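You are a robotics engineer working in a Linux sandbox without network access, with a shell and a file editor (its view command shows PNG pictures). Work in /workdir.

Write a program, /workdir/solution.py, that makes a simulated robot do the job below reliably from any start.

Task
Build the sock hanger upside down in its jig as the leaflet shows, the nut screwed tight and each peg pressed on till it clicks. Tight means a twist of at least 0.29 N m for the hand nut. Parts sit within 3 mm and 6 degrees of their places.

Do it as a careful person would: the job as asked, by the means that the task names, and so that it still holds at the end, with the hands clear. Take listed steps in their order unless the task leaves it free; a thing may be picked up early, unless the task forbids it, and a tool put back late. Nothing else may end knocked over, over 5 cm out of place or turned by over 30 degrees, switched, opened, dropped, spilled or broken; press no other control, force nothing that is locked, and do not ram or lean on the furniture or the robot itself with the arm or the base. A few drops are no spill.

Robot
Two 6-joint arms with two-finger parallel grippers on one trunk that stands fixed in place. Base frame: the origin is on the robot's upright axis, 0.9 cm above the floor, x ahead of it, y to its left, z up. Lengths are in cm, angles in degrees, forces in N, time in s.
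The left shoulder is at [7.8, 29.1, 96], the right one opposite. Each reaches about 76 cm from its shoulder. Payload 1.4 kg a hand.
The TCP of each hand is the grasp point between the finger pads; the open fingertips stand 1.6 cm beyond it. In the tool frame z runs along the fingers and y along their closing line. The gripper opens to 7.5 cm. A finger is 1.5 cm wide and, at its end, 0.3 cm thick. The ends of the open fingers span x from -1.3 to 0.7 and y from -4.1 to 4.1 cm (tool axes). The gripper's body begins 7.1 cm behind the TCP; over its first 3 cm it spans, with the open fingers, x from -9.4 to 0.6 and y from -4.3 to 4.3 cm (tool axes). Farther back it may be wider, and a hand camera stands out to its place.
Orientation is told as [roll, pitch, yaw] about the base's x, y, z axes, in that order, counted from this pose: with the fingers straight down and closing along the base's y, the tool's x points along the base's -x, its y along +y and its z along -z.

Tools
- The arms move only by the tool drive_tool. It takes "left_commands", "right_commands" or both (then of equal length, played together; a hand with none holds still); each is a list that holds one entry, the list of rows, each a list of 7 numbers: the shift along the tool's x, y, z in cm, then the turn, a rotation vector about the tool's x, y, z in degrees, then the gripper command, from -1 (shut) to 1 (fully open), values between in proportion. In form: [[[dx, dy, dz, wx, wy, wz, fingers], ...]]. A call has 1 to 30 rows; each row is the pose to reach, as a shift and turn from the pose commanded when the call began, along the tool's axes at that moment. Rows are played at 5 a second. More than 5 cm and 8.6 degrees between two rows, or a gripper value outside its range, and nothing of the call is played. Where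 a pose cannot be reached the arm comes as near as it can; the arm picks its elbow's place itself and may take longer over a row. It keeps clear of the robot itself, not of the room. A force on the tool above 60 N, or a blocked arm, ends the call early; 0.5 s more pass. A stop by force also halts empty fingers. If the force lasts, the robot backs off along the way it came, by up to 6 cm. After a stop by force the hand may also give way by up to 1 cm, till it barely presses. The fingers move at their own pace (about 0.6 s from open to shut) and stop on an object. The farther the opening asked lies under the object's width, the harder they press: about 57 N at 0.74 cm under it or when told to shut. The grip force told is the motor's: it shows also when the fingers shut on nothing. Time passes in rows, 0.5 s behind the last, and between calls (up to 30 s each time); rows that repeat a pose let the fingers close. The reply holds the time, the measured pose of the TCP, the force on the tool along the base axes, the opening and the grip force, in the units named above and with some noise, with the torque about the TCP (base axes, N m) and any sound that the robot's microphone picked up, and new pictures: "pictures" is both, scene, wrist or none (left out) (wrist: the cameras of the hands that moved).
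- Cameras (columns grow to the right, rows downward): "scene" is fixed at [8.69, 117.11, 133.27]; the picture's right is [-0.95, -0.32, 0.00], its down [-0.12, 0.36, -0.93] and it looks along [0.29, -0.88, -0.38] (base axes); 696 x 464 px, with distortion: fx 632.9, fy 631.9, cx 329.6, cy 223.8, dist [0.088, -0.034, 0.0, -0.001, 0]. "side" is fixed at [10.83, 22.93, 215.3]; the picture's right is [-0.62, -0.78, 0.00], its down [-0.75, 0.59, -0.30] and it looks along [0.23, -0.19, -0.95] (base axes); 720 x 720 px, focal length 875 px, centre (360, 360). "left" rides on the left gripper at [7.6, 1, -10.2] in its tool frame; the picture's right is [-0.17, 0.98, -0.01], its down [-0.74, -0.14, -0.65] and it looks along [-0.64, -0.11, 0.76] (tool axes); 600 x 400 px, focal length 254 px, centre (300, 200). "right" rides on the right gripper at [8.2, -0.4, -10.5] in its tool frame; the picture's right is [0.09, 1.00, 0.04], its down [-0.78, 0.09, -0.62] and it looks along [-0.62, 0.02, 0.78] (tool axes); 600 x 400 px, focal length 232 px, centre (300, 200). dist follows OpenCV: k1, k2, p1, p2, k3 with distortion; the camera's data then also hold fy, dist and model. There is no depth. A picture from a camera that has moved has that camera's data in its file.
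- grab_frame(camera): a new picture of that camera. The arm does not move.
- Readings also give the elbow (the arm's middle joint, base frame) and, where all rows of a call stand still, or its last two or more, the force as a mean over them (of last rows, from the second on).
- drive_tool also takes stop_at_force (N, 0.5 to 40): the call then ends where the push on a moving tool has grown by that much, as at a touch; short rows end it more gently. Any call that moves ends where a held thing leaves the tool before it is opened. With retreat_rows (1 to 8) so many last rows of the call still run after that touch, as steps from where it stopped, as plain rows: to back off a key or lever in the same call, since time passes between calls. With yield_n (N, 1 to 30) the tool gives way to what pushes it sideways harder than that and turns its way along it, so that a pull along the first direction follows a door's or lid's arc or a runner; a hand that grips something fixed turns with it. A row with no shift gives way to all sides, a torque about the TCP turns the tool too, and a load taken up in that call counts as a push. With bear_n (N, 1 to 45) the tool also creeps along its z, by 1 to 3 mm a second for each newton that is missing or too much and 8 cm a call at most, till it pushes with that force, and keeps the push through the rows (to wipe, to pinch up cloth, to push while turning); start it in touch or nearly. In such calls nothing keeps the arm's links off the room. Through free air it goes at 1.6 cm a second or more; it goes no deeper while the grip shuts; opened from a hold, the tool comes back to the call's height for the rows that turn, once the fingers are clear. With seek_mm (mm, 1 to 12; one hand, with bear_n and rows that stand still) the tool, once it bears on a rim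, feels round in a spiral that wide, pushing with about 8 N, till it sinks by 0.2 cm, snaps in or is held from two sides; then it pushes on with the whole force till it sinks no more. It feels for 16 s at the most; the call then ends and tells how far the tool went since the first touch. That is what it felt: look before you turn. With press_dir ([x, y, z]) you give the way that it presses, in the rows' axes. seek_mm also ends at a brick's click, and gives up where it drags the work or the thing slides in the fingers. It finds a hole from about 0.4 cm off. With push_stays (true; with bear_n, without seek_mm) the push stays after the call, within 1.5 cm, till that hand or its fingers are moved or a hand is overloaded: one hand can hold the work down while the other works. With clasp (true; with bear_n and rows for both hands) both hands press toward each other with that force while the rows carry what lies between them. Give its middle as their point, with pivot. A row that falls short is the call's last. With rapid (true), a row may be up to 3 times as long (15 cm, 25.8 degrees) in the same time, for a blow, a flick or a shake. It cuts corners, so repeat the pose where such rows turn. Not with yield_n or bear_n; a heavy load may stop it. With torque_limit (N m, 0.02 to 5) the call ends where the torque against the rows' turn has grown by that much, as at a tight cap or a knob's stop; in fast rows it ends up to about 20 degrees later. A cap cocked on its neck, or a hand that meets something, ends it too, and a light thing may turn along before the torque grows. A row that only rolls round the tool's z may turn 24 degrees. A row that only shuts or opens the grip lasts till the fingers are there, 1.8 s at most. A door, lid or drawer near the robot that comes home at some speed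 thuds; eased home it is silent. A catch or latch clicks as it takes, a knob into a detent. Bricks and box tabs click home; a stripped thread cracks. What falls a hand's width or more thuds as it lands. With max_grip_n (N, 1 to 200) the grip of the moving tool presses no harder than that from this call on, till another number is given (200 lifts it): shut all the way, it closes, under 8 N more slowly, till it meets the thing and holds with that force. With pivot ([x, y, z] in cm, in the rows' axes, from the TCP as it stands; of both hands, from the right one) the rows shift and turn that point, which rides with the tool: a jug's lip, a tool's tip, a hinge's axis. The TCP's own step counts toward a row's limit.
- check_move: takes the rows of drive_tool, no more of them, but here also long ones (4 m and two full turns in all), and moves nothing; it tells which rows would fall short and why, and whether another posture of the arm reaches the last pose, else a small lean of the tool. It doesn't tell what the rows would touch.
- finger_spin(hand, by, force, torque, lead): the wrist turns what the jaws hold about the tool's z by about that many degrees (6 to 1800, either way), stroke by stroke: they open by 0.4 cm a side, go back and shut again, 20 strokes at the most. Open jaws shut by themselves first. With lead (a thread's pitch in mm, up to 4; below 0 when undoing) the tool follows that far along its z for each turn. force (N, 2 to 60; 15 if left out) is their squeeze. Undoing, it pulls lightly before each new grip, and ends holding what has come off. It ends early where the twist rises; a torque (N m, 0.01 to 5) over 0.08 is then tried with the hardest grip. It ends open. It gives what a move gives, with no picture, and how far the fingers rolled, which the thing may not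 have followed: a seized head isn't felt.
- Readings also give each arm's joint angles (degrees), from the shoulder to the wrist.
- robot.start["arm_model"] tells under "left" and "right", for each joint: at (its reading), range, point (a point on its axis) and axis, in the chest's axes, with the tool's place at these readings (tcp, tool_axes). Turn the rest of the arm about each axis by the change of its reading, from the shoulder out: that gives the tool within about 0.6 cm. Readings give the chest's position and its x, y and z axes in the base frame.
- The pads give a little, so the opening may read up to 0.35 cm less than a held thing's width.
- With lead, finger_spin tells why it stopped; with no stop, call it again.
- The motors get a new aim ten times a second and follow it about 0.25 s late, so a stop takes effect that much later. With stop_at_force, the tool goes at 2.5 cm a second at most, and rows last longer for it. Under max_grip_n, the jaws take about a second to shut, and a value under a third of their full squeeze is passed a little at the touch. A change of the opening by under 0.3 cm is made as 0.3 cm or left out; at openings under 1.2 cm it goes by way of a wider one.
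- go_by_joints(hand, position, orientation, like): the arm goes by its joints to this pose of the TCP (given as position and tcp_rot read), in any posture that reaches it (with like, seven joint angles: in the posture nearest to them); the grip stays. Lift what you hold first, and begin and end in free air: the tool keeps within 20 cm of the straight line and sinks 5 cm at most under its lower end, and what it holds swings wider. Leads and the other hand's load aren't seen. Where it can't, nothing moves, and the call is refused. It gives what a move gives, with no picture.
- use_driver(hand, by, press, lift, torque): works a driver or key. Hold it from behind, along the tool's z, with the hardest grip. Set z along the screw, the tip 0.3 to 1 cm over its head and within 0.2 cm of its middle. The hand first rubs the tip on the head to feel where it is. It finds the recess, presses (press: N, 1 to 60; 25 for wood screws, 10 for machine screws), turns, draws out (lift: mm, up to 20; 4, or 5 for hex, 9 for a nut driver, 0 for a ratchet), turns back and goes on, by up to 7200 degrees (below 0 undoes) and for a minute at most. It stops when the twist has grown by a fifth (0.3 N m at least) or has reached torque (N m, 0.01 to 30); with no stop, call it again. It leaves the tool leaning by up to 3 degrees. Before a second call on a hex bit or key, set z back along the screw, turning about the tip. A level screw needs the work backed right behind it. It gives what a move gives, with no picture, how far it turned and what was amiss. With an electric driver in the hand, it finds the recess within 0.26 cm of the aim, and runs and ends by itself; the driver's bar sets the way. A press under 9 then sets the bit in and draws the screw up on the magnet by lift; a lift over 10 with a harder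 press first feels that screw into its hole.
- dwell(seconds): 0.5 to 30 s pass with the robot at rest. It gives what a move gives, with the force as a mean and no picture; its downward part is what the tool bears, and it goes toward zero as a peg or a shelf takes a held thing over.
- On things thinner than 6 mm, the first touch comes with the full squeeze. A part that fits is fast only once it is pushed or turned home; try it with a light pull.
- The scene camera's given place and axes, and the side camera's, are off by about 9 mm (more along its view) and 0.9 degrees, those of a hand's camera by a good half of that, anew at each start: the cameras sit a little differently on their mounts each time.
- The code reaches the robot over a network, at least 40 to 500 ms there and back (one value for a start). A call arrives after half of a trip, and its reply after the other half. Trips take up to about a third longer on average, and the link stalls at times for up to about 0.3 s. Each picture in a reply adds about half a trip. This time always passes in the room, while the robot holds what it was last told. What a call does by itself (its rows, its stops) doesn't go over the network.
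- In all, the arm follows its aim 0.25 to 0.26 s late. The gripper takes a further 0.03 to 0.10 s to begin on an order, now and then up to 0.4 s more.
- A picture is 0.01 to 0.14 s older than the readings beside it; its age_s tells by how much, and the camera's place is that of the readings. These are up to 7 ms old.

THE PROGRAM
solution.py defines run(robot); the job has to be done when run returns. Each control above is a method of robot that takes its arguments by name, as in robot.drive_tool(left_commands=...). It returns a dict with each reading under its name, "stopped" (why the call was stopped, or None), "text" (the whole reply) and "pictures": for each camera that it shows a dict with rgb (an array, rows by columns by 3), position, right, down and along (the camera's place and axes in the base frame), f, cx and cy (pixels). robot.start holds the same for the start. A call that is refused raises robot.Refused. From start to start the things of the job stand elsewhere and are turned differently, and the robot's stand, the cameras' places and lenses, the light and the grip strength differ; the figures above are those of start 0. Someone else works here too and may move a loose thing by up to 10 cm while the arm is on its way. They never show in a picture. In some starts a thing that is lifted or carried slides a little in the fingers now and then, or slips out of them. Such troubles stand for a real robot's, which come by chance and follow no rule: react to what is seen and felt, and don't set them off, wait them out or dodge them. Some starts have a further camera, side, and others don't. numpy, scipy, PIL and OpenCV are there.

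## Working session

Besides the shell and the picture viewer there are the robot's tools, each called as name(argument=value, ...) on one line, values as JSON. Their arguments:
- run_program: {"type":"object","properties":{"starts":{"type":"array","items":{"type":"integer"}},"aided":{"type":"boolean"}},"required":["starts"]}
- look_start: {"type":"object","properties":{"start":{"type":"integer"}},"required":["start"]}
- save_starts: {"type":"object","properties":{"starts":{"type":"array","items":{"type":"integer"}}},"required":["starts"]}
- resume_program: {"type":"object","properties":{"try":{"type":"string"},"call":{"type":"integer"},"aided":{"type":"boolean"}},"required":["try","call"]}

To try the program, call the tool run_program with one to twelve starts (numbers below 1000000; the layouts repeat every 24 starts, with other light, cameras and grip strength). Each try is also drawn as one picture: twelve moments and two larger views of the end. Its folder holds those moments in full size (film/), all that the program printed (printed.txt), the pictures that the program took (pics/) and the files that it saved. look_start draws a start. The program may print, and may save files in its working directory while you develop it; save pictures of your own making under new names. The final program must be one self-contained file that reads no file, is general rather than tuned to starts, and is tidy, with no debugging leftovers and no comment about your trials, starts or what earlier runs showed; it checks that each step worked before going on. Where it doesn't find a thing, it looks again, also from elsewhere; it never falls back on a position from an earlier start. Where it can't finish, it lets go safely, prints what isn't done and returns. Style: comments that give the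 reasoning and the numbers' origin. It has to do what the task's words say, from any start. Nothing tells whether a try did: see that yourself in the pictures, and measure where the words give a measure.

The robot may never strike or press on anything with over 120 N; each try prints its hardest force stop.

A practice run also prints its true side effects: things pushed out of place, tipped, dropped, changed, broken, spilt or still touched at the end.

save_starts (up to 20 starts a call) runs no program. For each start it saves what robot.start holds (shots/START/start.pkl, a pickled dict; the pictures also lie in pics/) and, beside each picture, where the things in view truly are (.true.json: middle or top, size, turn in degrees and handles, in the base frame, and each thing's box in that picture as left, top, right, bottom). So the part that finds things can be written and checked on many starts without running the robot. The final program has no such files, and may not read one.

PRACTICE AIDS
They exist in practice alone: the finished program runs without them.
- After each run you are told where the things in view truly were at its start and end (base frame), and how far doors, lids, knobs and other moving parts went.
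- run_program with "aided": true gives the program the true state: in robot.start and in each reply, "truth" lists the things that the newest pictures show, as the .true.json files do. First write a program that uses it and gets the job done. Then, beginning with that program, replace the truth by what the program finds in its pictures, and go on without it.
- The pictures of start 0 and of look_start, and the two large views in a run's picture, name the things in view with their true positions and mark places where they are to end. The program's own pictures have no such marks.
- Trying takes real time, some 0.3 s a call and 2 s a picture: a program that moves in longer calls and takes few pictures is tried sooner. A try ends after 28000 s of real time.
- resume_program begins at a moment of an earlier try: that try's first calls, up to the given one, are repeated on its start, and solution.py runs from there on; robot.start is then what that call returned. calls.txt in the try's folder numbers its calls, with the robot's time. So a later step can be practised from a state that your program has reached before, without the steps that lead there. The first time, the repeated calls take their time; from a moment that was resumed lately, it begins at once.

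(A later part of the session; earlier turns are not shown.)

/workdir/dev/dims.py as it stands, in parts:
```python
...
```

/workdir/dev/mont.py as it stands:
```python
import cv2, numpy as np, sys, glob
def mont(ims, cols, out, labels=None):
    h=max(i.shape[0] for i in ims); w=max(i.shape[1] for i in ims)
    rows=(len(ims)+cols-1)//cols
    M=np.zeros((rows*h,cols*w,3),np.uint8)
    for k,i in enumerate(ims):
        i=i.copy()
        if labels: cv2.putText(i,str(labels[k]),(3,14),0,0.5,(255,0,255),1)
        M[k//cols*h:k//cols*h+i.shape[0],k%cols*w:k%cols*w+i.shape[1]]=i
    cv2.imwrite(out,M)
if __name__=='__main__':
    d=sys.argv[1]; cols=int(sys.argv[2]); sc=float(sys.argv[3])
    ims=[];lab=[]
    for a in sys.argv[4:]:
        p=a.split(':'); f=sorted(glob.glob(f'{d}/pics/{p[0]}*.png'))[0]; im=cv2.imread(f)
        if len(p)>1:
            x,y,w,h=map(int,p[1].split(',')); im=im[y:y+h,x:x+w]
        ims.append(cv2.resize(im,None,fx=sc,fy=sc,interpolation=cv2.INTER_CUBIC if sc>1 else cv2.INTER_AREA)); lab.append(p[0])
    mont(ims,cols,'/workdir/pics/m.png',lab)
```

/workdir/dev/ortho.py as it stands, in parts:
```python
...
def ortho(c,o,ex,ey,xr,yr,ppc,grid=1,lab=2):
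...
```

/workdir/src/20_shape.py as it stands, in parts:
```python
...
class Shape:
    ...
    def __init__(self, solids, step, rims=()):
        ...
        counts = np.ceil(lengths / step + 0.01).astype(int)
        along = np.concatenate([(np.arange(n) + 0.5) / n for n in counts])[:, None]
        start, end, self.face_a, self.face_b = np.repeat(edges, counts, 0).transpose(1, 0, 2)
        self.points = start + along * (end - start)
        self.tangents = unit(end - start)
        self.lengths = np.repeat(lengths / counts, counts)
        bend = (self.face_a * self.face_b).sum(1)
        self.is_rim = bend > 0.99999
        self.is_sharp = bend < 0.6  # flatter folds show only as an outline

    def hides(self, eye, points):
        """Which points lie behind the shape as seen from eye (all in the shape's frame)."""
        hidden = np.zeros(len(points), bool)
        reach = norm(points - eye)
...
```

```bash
        mass = np.maximum(contrast[rows, window] - 0.6 * contrast[rows, best], 1e-6)
        misses = (mass * offsets[window]).sum(1) / mass.sum(1)
        found = ramp(merit[rows, best][:, 0], 0.08, 0.35)
        # Neighbouring samples err alike, so an edge counts once in 5 pixels, at 0.45 pixels of scatter.
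        weights = found * self.spans / 5 / 0.45**2 * np.where(self.border, 1.0, 0.5)
        weights *= min(1, 600 / self.spans.sum())
        # Three further unknowns take up what no pose explains: blur that fattens the outline, and a shift.
        design = np.column_stack([slopes, self.border, normals])
        wanted = misses + slopes @ self.change
        loose = np.diag([0.0] * 7 + [1 / 0.25**2, 1 / 0.12**2, 1 / 0.12**2])
        held = loose + np.pad(self.stiffness, (0, 3))
        left = misses
        for width in (reach, 0.6 * reach, 0.4 * reach):
            trust = weights / (1 + (left / width)**2)**2
            normal, right = design.T @ (design * trust[:, None]), design.T @ (trust * wanted)
            solution = np.linalg.solve(normal + held, right)
            left = wanted - design @ solution
        self.change = solution[:7]
        share = normal[:7, 7:] @ np.linalg.inv((normal + loose)[7:, 7:])
        self.information, self.pull = normal[:7, :7] - share @ normal[7:, :7], right[:7] - share @ right[7:]
        hits = (found > 0.4) & (np.abs(left) < 1.0)
        self.support = self.spans[self.border & hits].sum() / self.outline
        self.inside = (pixels - 2.5 * normals)[self.border & hits]
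        self.dbg = (pixels, normals, misses, left, found, trust, hits)  #DBG


E
cat > src/35_estimator.py <<'E'
# ---------------------------------------------------------------------------
# The estimator: one Kalman filter over the errors of both arms and their
# cameras, the kit's size, and the pose of every thing. Each picture improves
# all of them, so the arms calibrate themselves while they work.
# ---------------------------------------------------------------------------

class ArmModel:
    """Where an arm's tool and camera truly are, given its motors' readings."""

    # Standard deviations, after the robot's description: the mount's shift and tilt, the joints'
    # zeros, the camera's shift and turn on its bracket, and the sag of shoulder, elbow and wrist.
    FIXED = [0.4] * 3 + [0.6, 0.6, 0.3] + [0.5, 0.6, 0.8, 1.5, 1.5, 1.5] + [0.35] * 3 + [0.45] * 3 + [0.3] * 3
    PLAY = [0.17, 0.07, 0.07, 0.16, 0.2, 0.15]  # the gears' play, anew after each move

    def __init__(self, side, camera_on_tool, slot):
        self.side, self.bracket, self.slot = side, camera_on_tool, slot
        self.errors = np.zeros(len(self.FIXED) + len(self.PLAY))
        self.joints = np.zeros(6)
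        self.pose = np.eye(4)

    @staticmethod
    def sag(joints):
        """How the links' weight loads each joint: by how far they stand out from the upright."""
        out = np.zeros((6, 3))
        out[1, 0] = math.sin(joints[1] * RAD)
        out[2, 1] = math.cos((joints[1] + joints[2]) * RAD)
        out[3, 2] = 2 * math.tanh(2.5 * math.cos(joints[1:4].sum() * RAD))
        return out

    def offsets(self, joints):
        return self.errors[6:12] + self.sag(joints) @ self.errors[18:21]

    def mount(self):
        return nudged(pose(MOUNT[self.side]), self.errors[:3], self.errors[3:6]) @ pose(-MOUNT[self.side])

    def tool_at(self, joints):
        return self.mount() @ chain(self.side, joints + self.offsets(joints))[0]

    def joints_for(self, tool, margin=3.0):
        """The motor angles that truly put the tool at a pose, or None."""
        joints = solve_joints(self.side, inverse(self.mount()) @ tool, -5)
        if joints is None:
            return None
        joints = joints - self.offsets(joints - self.errors[6:12])
        return joints if joint_room(joints) >= margin else None

    def refresh(self):
        self.pose = self.tool_at(self.joints + self.errors[21:])

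    @property
    def camera_on_tool(self):
        return nudged(self.bracket, self.errors[12:15], self.errors[15:18])

    @property
    def camera(self):
        return self.pose @ self.camera_on_tool


def carried(point, pivot):
    """Shift and turn at point that follow from a shift and a turn at pivot."""
    out = np.eye(6)
    out[:3, 3:] = -skew(point - pivot) * RAD
    return out


class Estimator:
    def __init__(self):
        self.scale = 1.0
        self.covariance = np.array([[0.04**2]])  # sizes differ "by some percent"
        self.arms, self.things = [], []

    def grow(self, deviations):
        first = len(self.covariance)
        self.covariance = np.pad(self.covariance, (0, len(deviations)))
        slot = np.arange(first, first + len(deviations))
        self.covariance[slot, slot] = np.square(deviations)
        return slot

    def restart(self, slot, deviations):
        self.covariance[slot, :] = self.covariance[:, slot] = 0
        self.covariance[slot, slot] = np.square(deviations)

    def add_arm(self, side, camera_on_tool):
        self.arms.append(ArmModel(side, camera_on_tool, self.grow(ArmModel.FIXED + ArmModel.PLAY)))
        return self.arms[-1]

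    def arm_moved(self, arm, joints):
        arm.joints = joints
        arm.errors[21:] = 0
        self.restart(arm.slot[21:], arm.PLAY)
        arm.refresh()

    def put(self, thing, deviations, on=None):
        """Enter a thing anew, with this doubt of its pose on top of the doubt of what it rests on."""
        if thing.slot is None:
            thing.slot = self.grow(deviations)
        if thing not in self.things:
            self.things.append(thing)
        self.restart(thing.slot, np.zeros(6))
        if on is not None:
            link = np.zeros((6, len(self.covariance)))
            link[:, on.slot] = carried(thing.position, on.position)
            link[:3, 0] = (thing.position - on.position) / self.scale * (1 if thing.mounted else Z)
            shared = link @ self.covariance
            self.covariance[thing.slot, :], self.covariance[:, thing.slot] = shared, shared.T
            self.covariance[np.ix_(thing.slot, thing.slot)] = shared @ link.T
        self.loosen(thing, deviations)

    def loosen(self, thing, deviations):
        self.covariance[thing.slot, thing.slot] += np.square(deviations)

    def link(self, arm, thing):
        """How the errors of the state show as a thing's shift, turn and size before an arm's camera."""
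        out = np.zeros((7, len(self.covariance)))
        at, tool = thing.position, np.kron(np.eye(2), arm.pose[:3, :3])
        out[6, 0] = thing.scales
        out[:6, arm.slot[12:18]] = -carried(at, arm.camera[:3, 3]) @ tool
        if thing.slot is not None:
            out[:6, thing.slot] = np.eye(6) if thing.holder is None else np.kron(np.eye(2), thing.holder.pose[:3, :3])
        for model, sign in ((arm, -1), (thing.holder, 1)):
            if model is not None:
                by_joint = sign * jacobian(model.side, model.joints, at)
                out[:6, model.slot[:6]] += sign * carried(at, MOUNT[model.side])
                out[:6, model.slot[6:12]] += by_joint
                out[:6, model.slot[18:21]] += by_joint @ model.sag(model.joints)
                out[:6, model.slot[21:]] += by_joint
        return out

    def fit(self, arm, picture, thing, others, slack=np.zeros(6)):
        """Fit a thing without believing the result yet; slack widens the search."""
        picture.pose = arm.camera
        link = self.link(arm, thing)
        prior = link @ self.covariance @ link.T + np.diag(np.append(np.square(slack), 0))
        eye, sizes = picture.pose[:3, 3], {True: self.scale, False: 1.0}
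        middle = apply(thing.pose, thing.shape.middle * sizes[thing.scales]) - eye
        near = []
        for other in others:
            offset = apply(other.pose, other.shape.middle * sizes[other.scales]) - eye
            foot = middle * np.clip(offset @ middle / (middle @ middle), 0, 1)
            if other is not thing and norm(offset - foot) < 1.1 * (other.shape.radius + thing.shape.radius) + 1:
                near.append(other)
        return Fit(picture, thing, self.scale, prior, near, thing.tints.get(arm.side))

    def believe(self, arm, fit):
        """The Kalman update with a fit's evidence, in information form."""
        thing, link = fit.thing, self.link(arm, fit.thing)
        shared = self.covariance @ link.T
        gain = shared @ np.linalg.inv(np.eye(7) + fit.information @ link @ shared)
        change = gain @ fit.pull
        self.covariance -= gain @ fit.information @ shared.T
        self.covariance = (self.covariance + self.covariance.T) / 2
        self.scale += change[0]
        for model in self.arms:
            model.errors += change[model.slot]
            model.refresh()
        for other in self.things:
            other.frame = nudged(other.frame, change[other.slot[:3]], change[other.slot[3:]])
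        fit.picture.pose = arm.camera
        if thing.material in COLOURS and len(fit.inside) > 10:
            hue, saturation, _ = hsv(fit.picture.sample(fit.inside[None]))
            usual = COLOURS[thing.material][0]
            seen = np.array([usual + np.median(hue_gap(hue, usual)), np.median(saturation)])
            thing.tints[arm.side] = 0.7 * thing.tints.get(arm.side, seen) + 0.3 * seen


E
cat > dev/lib.py <<'E'
import glob,pickle,sys,os,time
os.environ.setdefault('OPENBLAS_NUM_THREADS','1')
sys.path.insert(0,'/workdir/dev')
for _f in sorted(glob.glob('/workdir/src/*.py')):
    exec(compile(open(_f).read(),_f,'exec'))
from mont import mont
np.set_printoptions(precision=2,suppress=True,linewidth=200)
E
cat > src/90_dbg.py <<'E'
def draw_fit(im, fit, k, org=(0, 0)):
    if not hasattr(fit, 'dbg'): return
    pixels, normals, misses, left, found, trust, hits = fit.dbg
    if len(pixels) != len(fit.border): return
    for p, n, m, l, h, b in zip(pixels, normals, misses, left, hits, fit.border):
        q = (p + n * (m - l) + .5 - org) * k - .5
        cv2.circle(im, (int(q[0] * 8), int(q[1] * 8)), 6 if k < 2.5 else 9, ((0, 255, 0) if b else (255, 255, 0)) if h else ((0, 0, 255) if b else (255, 0, 255)), -1, cv2.LINE_AA, 3)


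def crop_fit(fit, size=400, more=()):
    pic = fit.picture
    px = fit.dbg[0] if hasattr(fit, 'dbg') else pic.project(fit.thing.position[None])[0]
    c = (px.min(0) + px.max(0)) / 2; r = max((px.max(0) - px.min(0)).max() / 2 + 8, 25)
    k = size / (2 * r); org = c - r + .5
    M = np.array([[k, 0, (.5 - org[0]) * k - .5], [0, k, (.5 - org[1]) * k - .5]])
    im = cv2.warpAffine(np.clip(pic.rgb[..., ::-1], 0, 255).astype(np.uint8), M, (size, size), flags=cv2.INTER_CUBIC)
    for f in (fit, *more): draw_fit(im, f, k, org)
    return im


E
cat > dev/dims.py <<'E'
exec(open('/workdir/dev/lib.py').read())
import json
D=dict(
 jig=dict(h=12.9,t=1.0,p0=9.5,p1=15.2,pw=1.07,ph=7.45,ax=3.9,ay=3.7,sl=1.2,ah=6.85),
 hub=dict(r=4.6,t=0.6,w0=1.85,w1=4.3,wi=0.86,wo=1.07,wh=0.6,pr=2.8,pd=0.265,ph=1.1,cr=0.85,ch=1.2,sr=0.32,sh=3.2),
 arm=dict(w=0.77,t=1.3,hx=-6.2,hr=0.36,s1=0.0,s2=6.5,sr=0.265,sh=2.1),
 disc=dict(r=2.73,t=0.86,hr=0.38),
 nut=dict(r=1.33,h1=1.55,r2=1.15,h2=1.8,sr=0.265,sh=2.6),
 peg=dict(r=0.81,h=1.3,w=0.55,a=0.75,ai=0.45,zb=3.1,b=0.62,bi=0.12,zc=4.3,c=0.72,d=0.4,zd=5.37),
 board=dict(h=8.2,t=0.85,sp=5.5,pr=0.25,ph=1.6),
 finger=dict(x0=-0.55,x1=0.5,t=0.3,zm=-1.5,xm0=-3.0,xm1=0.55,im=0.05,om=0.85,zb=-5.5,xb0=-6.0,xb1=0.6,ib=0.25,ob=2.45))
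if os.path.exists('/workdir/dev/dims.json'):
    for k,v in json.load(open('/workdir/dev/dims.json')).items(): D[k].update({a:b for a,b in v.items() if a in D[k]})
def make(kind,d,sg=1):
    globals().update({'_':0}); g=type('o',(),d)
    if kind=='jig': return Shape([box(-g.h,g.h,-g.h,g.h,0,g.t),box(-g.ax,g.ax,g.sl,g.ay,g.t,g.ah),box(-g.ax,g.ax,-g.ay,-g.sl,g.t,g.ah)]+four_times(box(g.p0,g.p1,-g.pw,g.pw,g.t,g.ph),45),0.6)
    if kind=='hub': return Shape([lathe([(g.r,-g.t),(g.r,0)],sides=64),lathe([(g.cr,0),(g.cr,g.ch)]),lathe([(g.sr,g.ch),(g.sr,g.sh)],sides=12)]+four_times(box(g.w0,g.w1,g.wi,g.wo,0,g.wh),45)+four_times(box(g.w0,g.w1,-g.wo,-g.wi,0,g.wh),45)+four_times(lathe([(g.pd,0),(g.pd,g.ph)],g.pr,sides=12),45),0.27)
    if kind=='arm': return Shape([box(-7.2,7.2,-g.w,g.w,0,g.t)]+[lathe([(g.sr,g.t),(g.sr,g.sh)],x,sides=12) for x in (g.s1,g.s2)],0.27,[circle(g.hr,g.t,g.hx,sides=12)])
    if kind=='disc': return Shape([lathe([(g.r,0),(g.r,g.t)],sides=48)],0.27,[circle(g.hr,g.t,sides=12)])
    if kind=='nut': return Shape([lathe([(g.r,0),(g.r,g.h1),(g.r2,g.h2)]),lathe([(g.sr,g.h2),(g.sr,g.sh)],sides=12)],0.19)
    if kind=='peg': return Shape([lathe([(g.r,0),(g.r,g.h)])]+[slab([(s*x,z) for x,z in o],g.w) for s in (1,-1) for o in ([(g.ai,g.h),(g.a,g.h),(g.b,g.zb),(g.bi,g.zb)],[(0,g.zb),(g.b,g.zb),(g.c,g.zc),(g.d,g.zd),(0,g.zd-0.35)])],0.17)
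    if kind=='board': return Shape([box(-g.h,g.h,-g.h,g.h,0,g.t)]+[lathe([(g.pr,g.t),(g.pr,g.ph)],i*g.sp,j*g.sp,8) for i in (-1,0,1) for j in (-1,0,1)],0.47)
    if kind=='finger': return Shape([frustum((g.x0,g.x1,0,g.t,1.6),(g.xm0,g.xm1,g.im,g.om,g.zm))*[1,sg,1],frustum((g.xm0,g.xm1,g.im,g.om,g.zm),(g.xb0,g.xb1,g.ib,g.ob,g.zb),(g.xb0,g.xb1,g.ib,g.ob,-6.6))*[1,sg,1]],0.27)
def rpy2R(a): return Rotation.from_euler('xyz',a,degrees=True).as_matrix()@DOWN
def rd(r,s): return pose(r[s+'_position'],rpy2R(r[s+'_tcp_rot']))
def campose(c):
    u,_,v=np.linalg.svd(np.array([c['right'],c['down'],c['along']]).T); return pose(c['position'],u@v)
BODY=Shape([box(-9.4,0.7,-7,7,-9,-6.3)],5)
def process(log,truth,verbose=False,fingers_only=False):
    S={k:make(k,d) for k,d in D.items()}
    E=Estimator(); arms={};fing={};gains={}
    for s in ('left','right'):
        arms[s]=E.add_arm(s,inverse(rd(log[0],s))@campose(log[0]['pictures'][s])); gains[s]=white_balance(log[0]['pictures'][s]['rgb'])
        fing[s]=[Thing('finger',make('finger',D['finger'],sg),'dark',pose(),arms[s],False) for sg in (1,-1)]+[Thing('body',BODY,'dark',pose(),arms[s],False)]
        fing[s][0].sg=1;fing[s][1].sg=-1
    if not fingers_only:
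      A=[t for t in truth if t['name']=='hanger arm']; tz=A[0]['foot_top_z'][0]; E.scale=sc=A[0]['size'][0]/14.4; E.covariance[0,0]=0.002**2
      h=[t for t in truth if t['name']=='hanger hub'][0]
      jig=Thing('jig',S['jig'],'wood',pose([*h['centre'][:2],tz],turn(Z*h['yaw']))); E.put(jig,[.03,.03,.03,.01,.01,.3])
      hub=Thing('hub',S['hub'],'white',pose([*h['centre'][:2],tz+7.45*sc],turn(Z*h['yaw']))); E.put(hub,[.1,.1,.2,.1,.1,1],jig)
      for t in truth:
        c=np.array(t['centre']); n=t['name']; R=turn(Z*t['yaw']); f=pose([*c[:2],t['foot_top_z'][0]],R); sg=[.04,.04,.03,.05,.05,.5]
        if n=='hanger arm': E.put(Thing('arm',S['arm'],'teal',f),sg)
        if n=='clamp disc': E.put(Thing('disc',S['disc'],'orange',f),sg)
        if n=='hand nut': E.put(Thing('nut',S['nut'],'dark',f),sg)
        if n=='pin board': E.put(Thing('board',S['board'],'wood',f),sg)
        if n=='swivel peg' and t['tilt']==93:
            th=Thing('peg',S['peg'],None,f); th.truth=t; th.done=False; pegs=process.pegs=getattr(process,'pegs',[]); pegs.append(th)
    fits=[]
    for i,r in enumerate(log):
        for s in ('left','right'):
            if s not in r['pictures'] or r.get('tag')=='hand': continue
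            arm=arms[s]; E.arm_moved(arm,solve_joints(s,rd(r,s),-9)); pic=Picture(r['pictures'][s],gains[s]); pic.pose=arm.camera
            for f in fing[s][:2]: f.frame=pose(Y*f.sg*r[s+'_finger_gap']/2)
            for th in fing[s][:2]+(E.things if r.get('tag')!='gap' else []):
                f=E.fit(arm,pic,th,fing[s]+E.things)
                ok=f.support>0.55 and f.outline>50 and f.surprise<6
                if verbose and f.outline>50: print(i,s,th.kind,'sup %.2f out %.0f shown %.2f sur %.1f'%(f.support,f.outline,f.shown,f.surprise),f.change,'' if ok else 'REJ')
                f.cam=pic.pose.copy(); f.i=i; f.ok=ok
                if ok: E.believe(arm,f)
                if f.outline>50 and hasattr(f,'dbg'): fits.append(f)
            for th in getattr(process,'pegs',[]):
                c=np.array(th.truth['centre'])
                if th.done or not pic.contains(c,30) or norm(c-pic.pose[:3,3])>30: continue
                best=None
                for mat in ('yellow','blue','red'):
                    if likeness(pic.sample(pic.project(c[None,None]+np.random.randn(1,20,3)*.3)[0]),mat).mean()<0.4: continue
                    for k in range(4):
                        ax=turn(Z*(th.truth['yaw']+90*k))@turn(Y*93)@turn(Z*(90 if k%2 else 0))
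                        for ax in (ax,ax@turn(Z*90)):
                            t2=Thing('peg',S['peg'],mat,pose(c-ax[:,2]*2.68*E.scale,ax)); f=E.fit(arm,pic,t2,fing[s]+E.things,np.array([.05,.05,.05,1,1,1]))
                            if f.shown>0.8 and (best is None or f.support>best.support): best=f
                if best and best.support>0.7: th.done=True; E.put(best.thing,[.08,.08,.08,2,2,2])
    process.pegs=[]
    return E,fits
def refine(fits,kinds):
    for kind in kinds:
        keys=list(D[kind]); H=np.eye(len(keys))/0.15**2; g=np.zeros(len(keys)); n=0; dp={}
        for sg in (1,-1):
            b=make(kind,D[kind],sg); dp[sg]=(b,np.array([(make(kind,{**D[kind],k:D[kind][k]+1e-6},sg).points-b.points)/1e-6 for k in keys]))
        for f in fits:
            if f.thing.kind!=kind or not f.ok: continue
            b,d=dp[getattr(f.thing,'sg',1)]
            idx=np.array([np.argmin(np.abs(b.points-p).sum(1)) for p in f.points])
            f.picture.pose=f.cam
            pixels,normals,misses,left,found,trust,hits=f.dbg; sl=f.edge_geometry()[2]
            Jd=np.einsum('kni,ni->nk',d[:,idx]@f.pose[:3,:3].T*f.size,sl[:,:3])
            Jn=np.column_stack([sl,f.border,normals]); Pn=np.diag([0.]*7+[1/.12**2,1/.12**2,1/.12**2])+np.pad(f.stiffness,(0,3))
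            # residual with nuisance put back
            r=left+sl@f.change; ex=np.linalg.lstsq(Jn,misses-left,rcond=None)[0]; r=r+Jn[:,7]*ex[7]
            W=trust[:,None]; A=np.linalg.inv(Jn.T@(Jn*W)+Pn); B=Jd.T@(Jn*W)
            H+=Jd.T@(Jd*W)-B@A@B.T; g+=Jd.T@(trust*r)-B@A@(Jn.T@(trust*r)); n+=1
        x=np.linalg.solve(H,g); sd=np.sqrt(np.diag(np.linalg.inv(H)))
        for k,v in zip(keys,x): D[kind][k]=float(D[kind][k]+v*1.2)
        print(kind,n,'sup %.2f'%np.mean([f.support for f in fits if f.thing.kind==kind] or [0]),' '.join('%s=%.3f(%+.0f/%.0f)'%(k,D[kind][k],v*1e3,s*1e3) for k,v,s in zip(keys,x,sd)))
def load(run):
    log=pickle.load(open(run+'/log.pkl','rb')); T=log[0]['truth']+[t for t in log[-1]['truth'] if t['name']=='pin board']
    return log,T
if __name__=='__main__':
    log,T=load('runs/007_start3'); t=time.time(); E,fits=process(log,T); print(time.time()-t,len(fits),sum(f.ok for f in fits),[a.errors[:21] for a in E.arms])
    ims=[];lab=[]
    for kind,n in (('jig',3),('hub',2),('arm',1),('peg',2),('finger',1),('board',1),('nut',1),('disc',1)):
        for f in sorted([f for f in fits if f.thing.kind==kind],key=lambda f:-f.outline)[:2*n:2]: ims.append(crop_fit(f)); lab.append('%d %.2f %.1f'%(f.i,f.support,f.surprise))
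    mont(ims,4,'pics/m.png',lab)
E
python3 dev/dims.py
```

```text
2.263965606689453 175 126 [array([ 0.24, -0.13, -0.32, -0.01,  0.09,  0.04,  0.11,  0.68, -0.73,  0.3 ,  0.57,  1.13,  0.17, -0.23, -1.12,  0.01,  0.32, -1.03, -0.05,  0.4 ,  0.13]), array([ 0.22, -0.12, -1.54, -0.07, -0.9 , -0.05, -0.15, -0.29, -0.38,  0.96,  1.41,  0.97, -0.67, -0.77, -1.16,  0.12,  0.77, -0.8 ,  0.08,  0.1 , -0.23])]
```

View /workdir/pics/m.png

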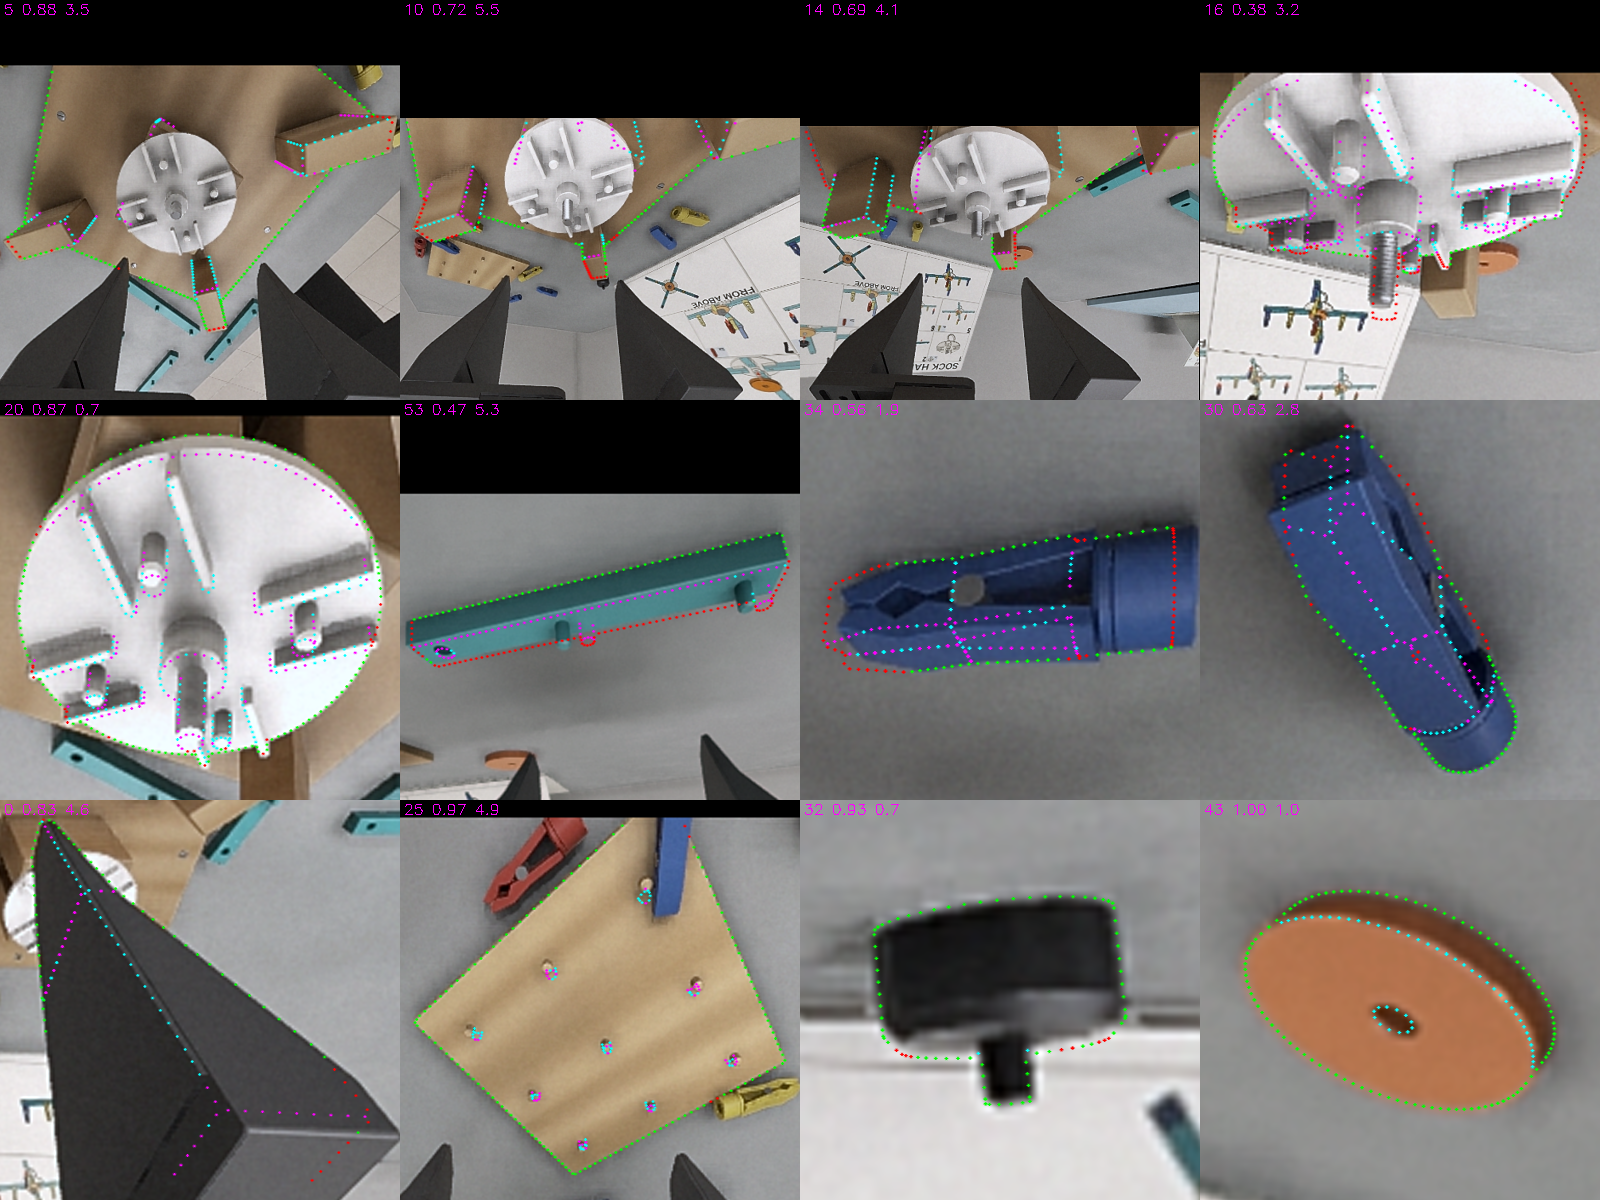

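```bash
cd /workdir; python3 - <<'E'
import re
p='src/20_shape.py'; s=open(p).read()
s=s.replace("""        self.is_sharp = bend < 0.6  # flatter folds show only as an outline
""","""        self.is_sharp = bend < 0.6  # flatter folds show only as an outline
        for normals, limits in self.planes:  # and seams between solids don't show at all
            for probes in (self.points + k * (self.face_a - self.face_b) for k in (0.02, -0.02)):
                self.is_sharp &= (probes @ normals.T - limits).max(1) > 0
""")
open(p,'w').write(s)
p='dev/dims.py'; s=open(p).read()
s=s.replace("t=1.3,hx=-6.2,hr=0.36,s1=0.0,s2=6.5","t=1.2,hx=-6.2,hr=0.36,s1=-0.75,s2=6.1").replace("pr=0.25,ph=1.6","pr=0.25,ph=1.5")
s=s.replace("finger=dict(x0=-0.55,x1=0.5,t=0.3,zm=-1.5,xm0=-3.0,xm1=0.55,im=0.05,om=0.85,zb=-5.5,xb0=-6.0,xb1=0.6,ib=0.25,ob=2.45))","finger=dict(x0=-0.55,t=0.3,zm=-1.5,xm0=-3.0,xm1=0.55,im=0.05,om=0.85,zb=-5.5,xb0=-6.0,xb1=0.6,ib=0.25,ob=2.45,ze=-6.5,zf=-6.75))")
s=s.replace("(g.x0,g.x1,0,g.t,1.6)","(g.x0,0.5,0,g.t,1.6)").replace("g.ib,g.ob,-6.6))","g.ib,g.ob,g.ze))")
open(p,'w').write(s)
E
cat > /tmp/f.py <<'E'
exec(open('/workdir/dev/dims.py').read().split("if __name__")[0])
import ortho
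acc={'left':[],'right':[]}
for k in list(range(20))+list(range(24,44)):
    r=pickle.load(open(f'shots/{k}/start.pkl','rb'))
    for s in acc:
        T=rd(r,s); acc[s].append(ortho.ortho(r['pictures'][s],T[:3,3]+T[:3,0]*.55,T[:3,1],T[:3,2],(-8,8),(-9,3),45))
g=lambda im:(255*(im/255.)**0.6).astype('u1')
ims=[g(np.median(acc[s],0)) for s in acc]
for run,i in (('runs/007_start3',34),('runs/007_start3',32)):
    log,T=load(run); E,fits=process(log,T)
    f=max([f for f in fits if f.i==i and f.thing.kind=='peg'],key=lambda f:f.outline); c=dict(log[i]['pictures']['right']); c.update(position=f.cam[:3,3],right=f.cam[:3,0],down=f.cam[:3,1],along=f.cam[:3,2])
    P=f.pose; sg=np.sign((f.cam[:3,3]-P[:3,3])@P[:3,1])
    ims.append(ortho.ortho(c,P[:3,3]+sg*.53*P[:3,1],P[:3,2]*E.scale,P[:3,0]*E.scale,(-1,6.2),(-1.5,1.5),100,grid=.25,lab=1))
mont(ims,2,'pics/m.png')
E
python3 /tmp/f.py
```

```text
(no output)
```

View /workdir/pics/m.png

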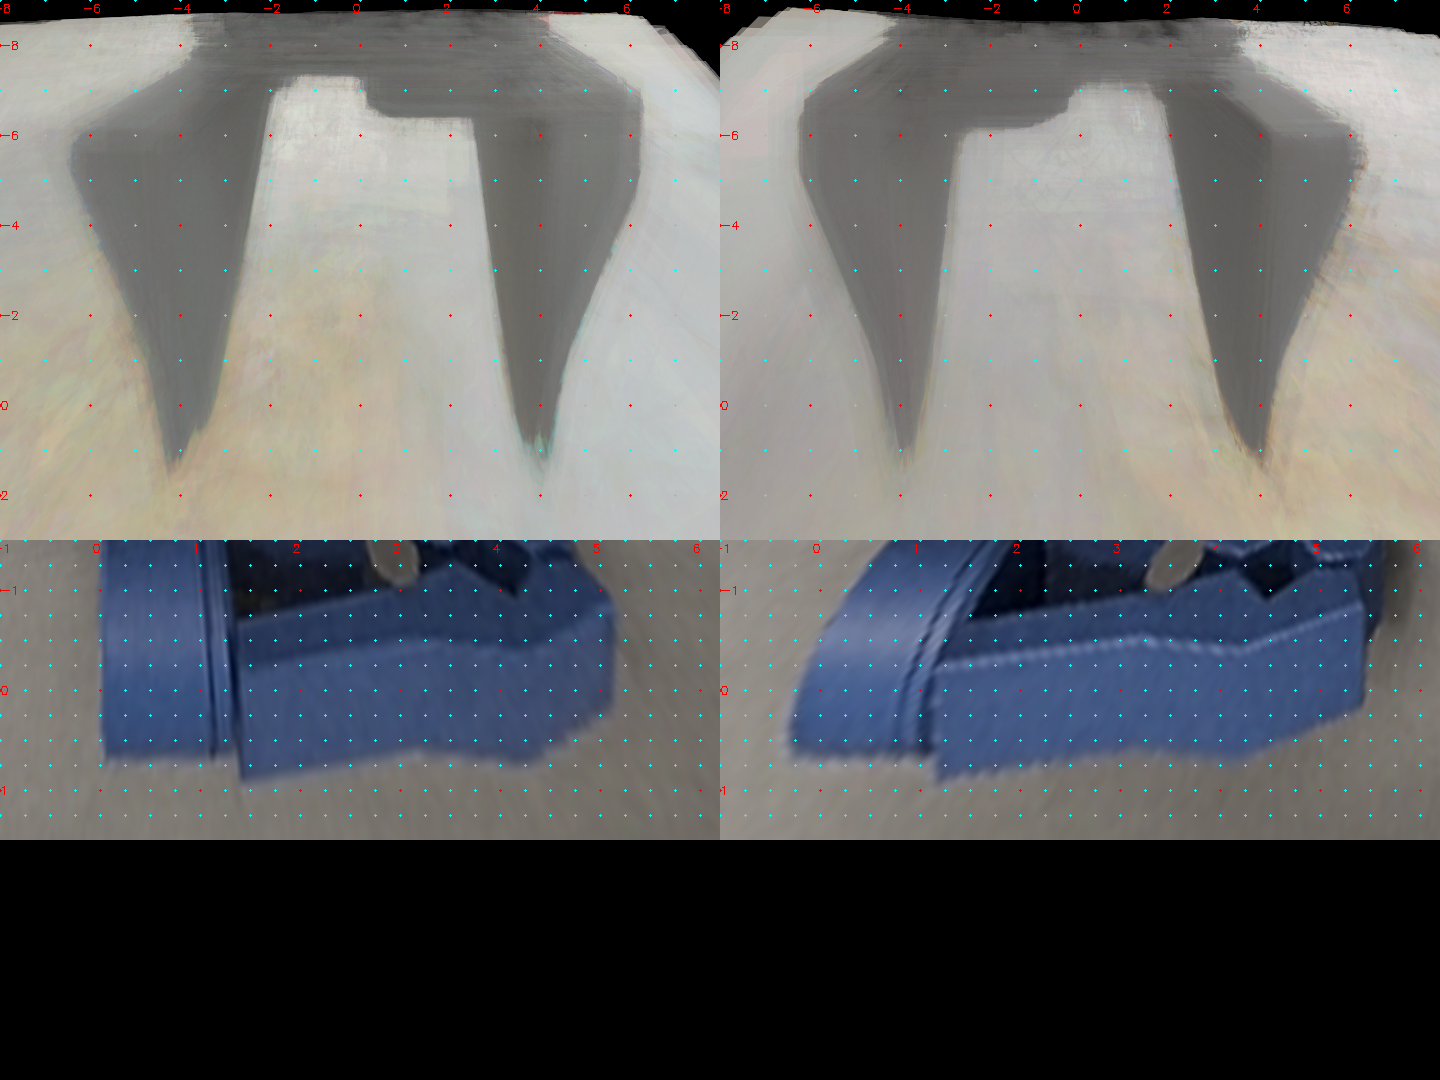

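```bash
cd /workdir && ls -la . src dev runs && wc -l src/* dev/*.py
```

```text
.:
total 44
drwxr-xr-x  8 agent agent 4096 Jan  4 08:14 .
drwxr-xr-x 22 root  root  4096 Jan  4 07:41 ..
drwxr-xr-x  2 agent agent 4096 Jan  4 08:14 dev
drwxr-xr-x  2 agent agent 4096 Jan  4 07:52 pics
drwxr-xr-x  9 agent agent 4096 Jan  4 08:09 runs
drwxr-xr-x 42 agent agent 4096 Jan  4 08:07 shots
-rw-r--r--  1 agent agent 7001 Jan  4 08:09 solution.py
drwxr-xr-x  2 agent agent 4096 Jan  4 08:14 src
drwxr-xr-x  3 agent agent 4096 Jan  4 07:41 start0

dev:
total 148
drwxr-xr-x 2 agent agent   4096 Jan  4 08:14 .
drwxr-xr-x 8 agent agent   4096 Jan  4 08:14 ..
-rw-r--r-- 1 agent agent 100023 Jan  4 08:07 alltruth.pkl
-rw-r--r-- 1 agent agent   1578 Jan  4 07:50 base0.py
-rw-r--r-- 1 agent agent   3684 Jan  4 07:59 base1.py
-rw-r--r-- 1 agent agent   8345 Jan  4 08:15 dims.py
-rw-r--r-- 1 agent agent   2077 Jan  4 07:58 fitcal.py
-rw-r--r-- 1 agent agent    293 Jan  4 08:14 lib.py
-rw-r--r-- 1 agent agent    922 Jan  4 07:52 mont.py
-rw-r--r-- 1 agent agent   1776 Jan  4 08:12 ortho.py
-rw-r--r-- 1 agent agent    584 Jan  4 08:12 showlog.py

runs:
total 36
drwxr-xr-x 9 agent agent 4096 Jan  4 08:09 .
drwxr-xr-x 8 agent agent 4096 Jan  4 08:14 ..
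drwxr-xr-x 4 agent agent 4096 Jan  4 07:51 002_start0
drwxr-xr-x 4 agent agent 4096 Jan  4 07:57 003_start0
drwxr-xr-x 4 agent agent 4096 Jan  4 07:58 003_start3
drwxr-xr-x 4 agent agent 4096 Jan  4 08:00 004_start0
drwxr-xr-x 4 agent agent 4096 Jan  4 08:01 005_start0
drwxr-xr-x 4 agent agent 4096 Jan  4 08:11 007_start3
drwxr-xr-x 4 agent agent 4096 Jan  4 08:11 007_start5

src:
total 52
drwxr-xr-x 2 agent agent  4096 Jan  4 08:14 .
drwxr-xr-x 8 agent agent  4096 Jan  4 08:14 ..
-rw-r--r-- 1 agent agent  5058 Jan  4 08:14 10_geom.py
-rw-r--r-- 1 agent agent  5142 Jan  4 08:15 20_shape.py
-rw-r--r-- 1 agent agent 14058 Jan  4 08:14 30_vision.py
-rw-r--r-- 1 agent agent  7661 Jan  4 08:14 35_estimator.py
-rw-r--r-- 1 agent agent  1050 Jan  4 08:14 90_dbg.py
  143 src/10_geom.py
  100 src/20_shape.py
  260 src/30_vision.py
  165 src/35_estimator.py
   20 src/90_dbg.py
   26 dev/base0.py
   63 dev/base1.py
  104 dev/dims.py
   35 dev/fitcal.py
    7 dev/lib.py
   19 dev/mont.py
   26 dev/ortho.py
    8 dev/showlog.py
  976 total
```

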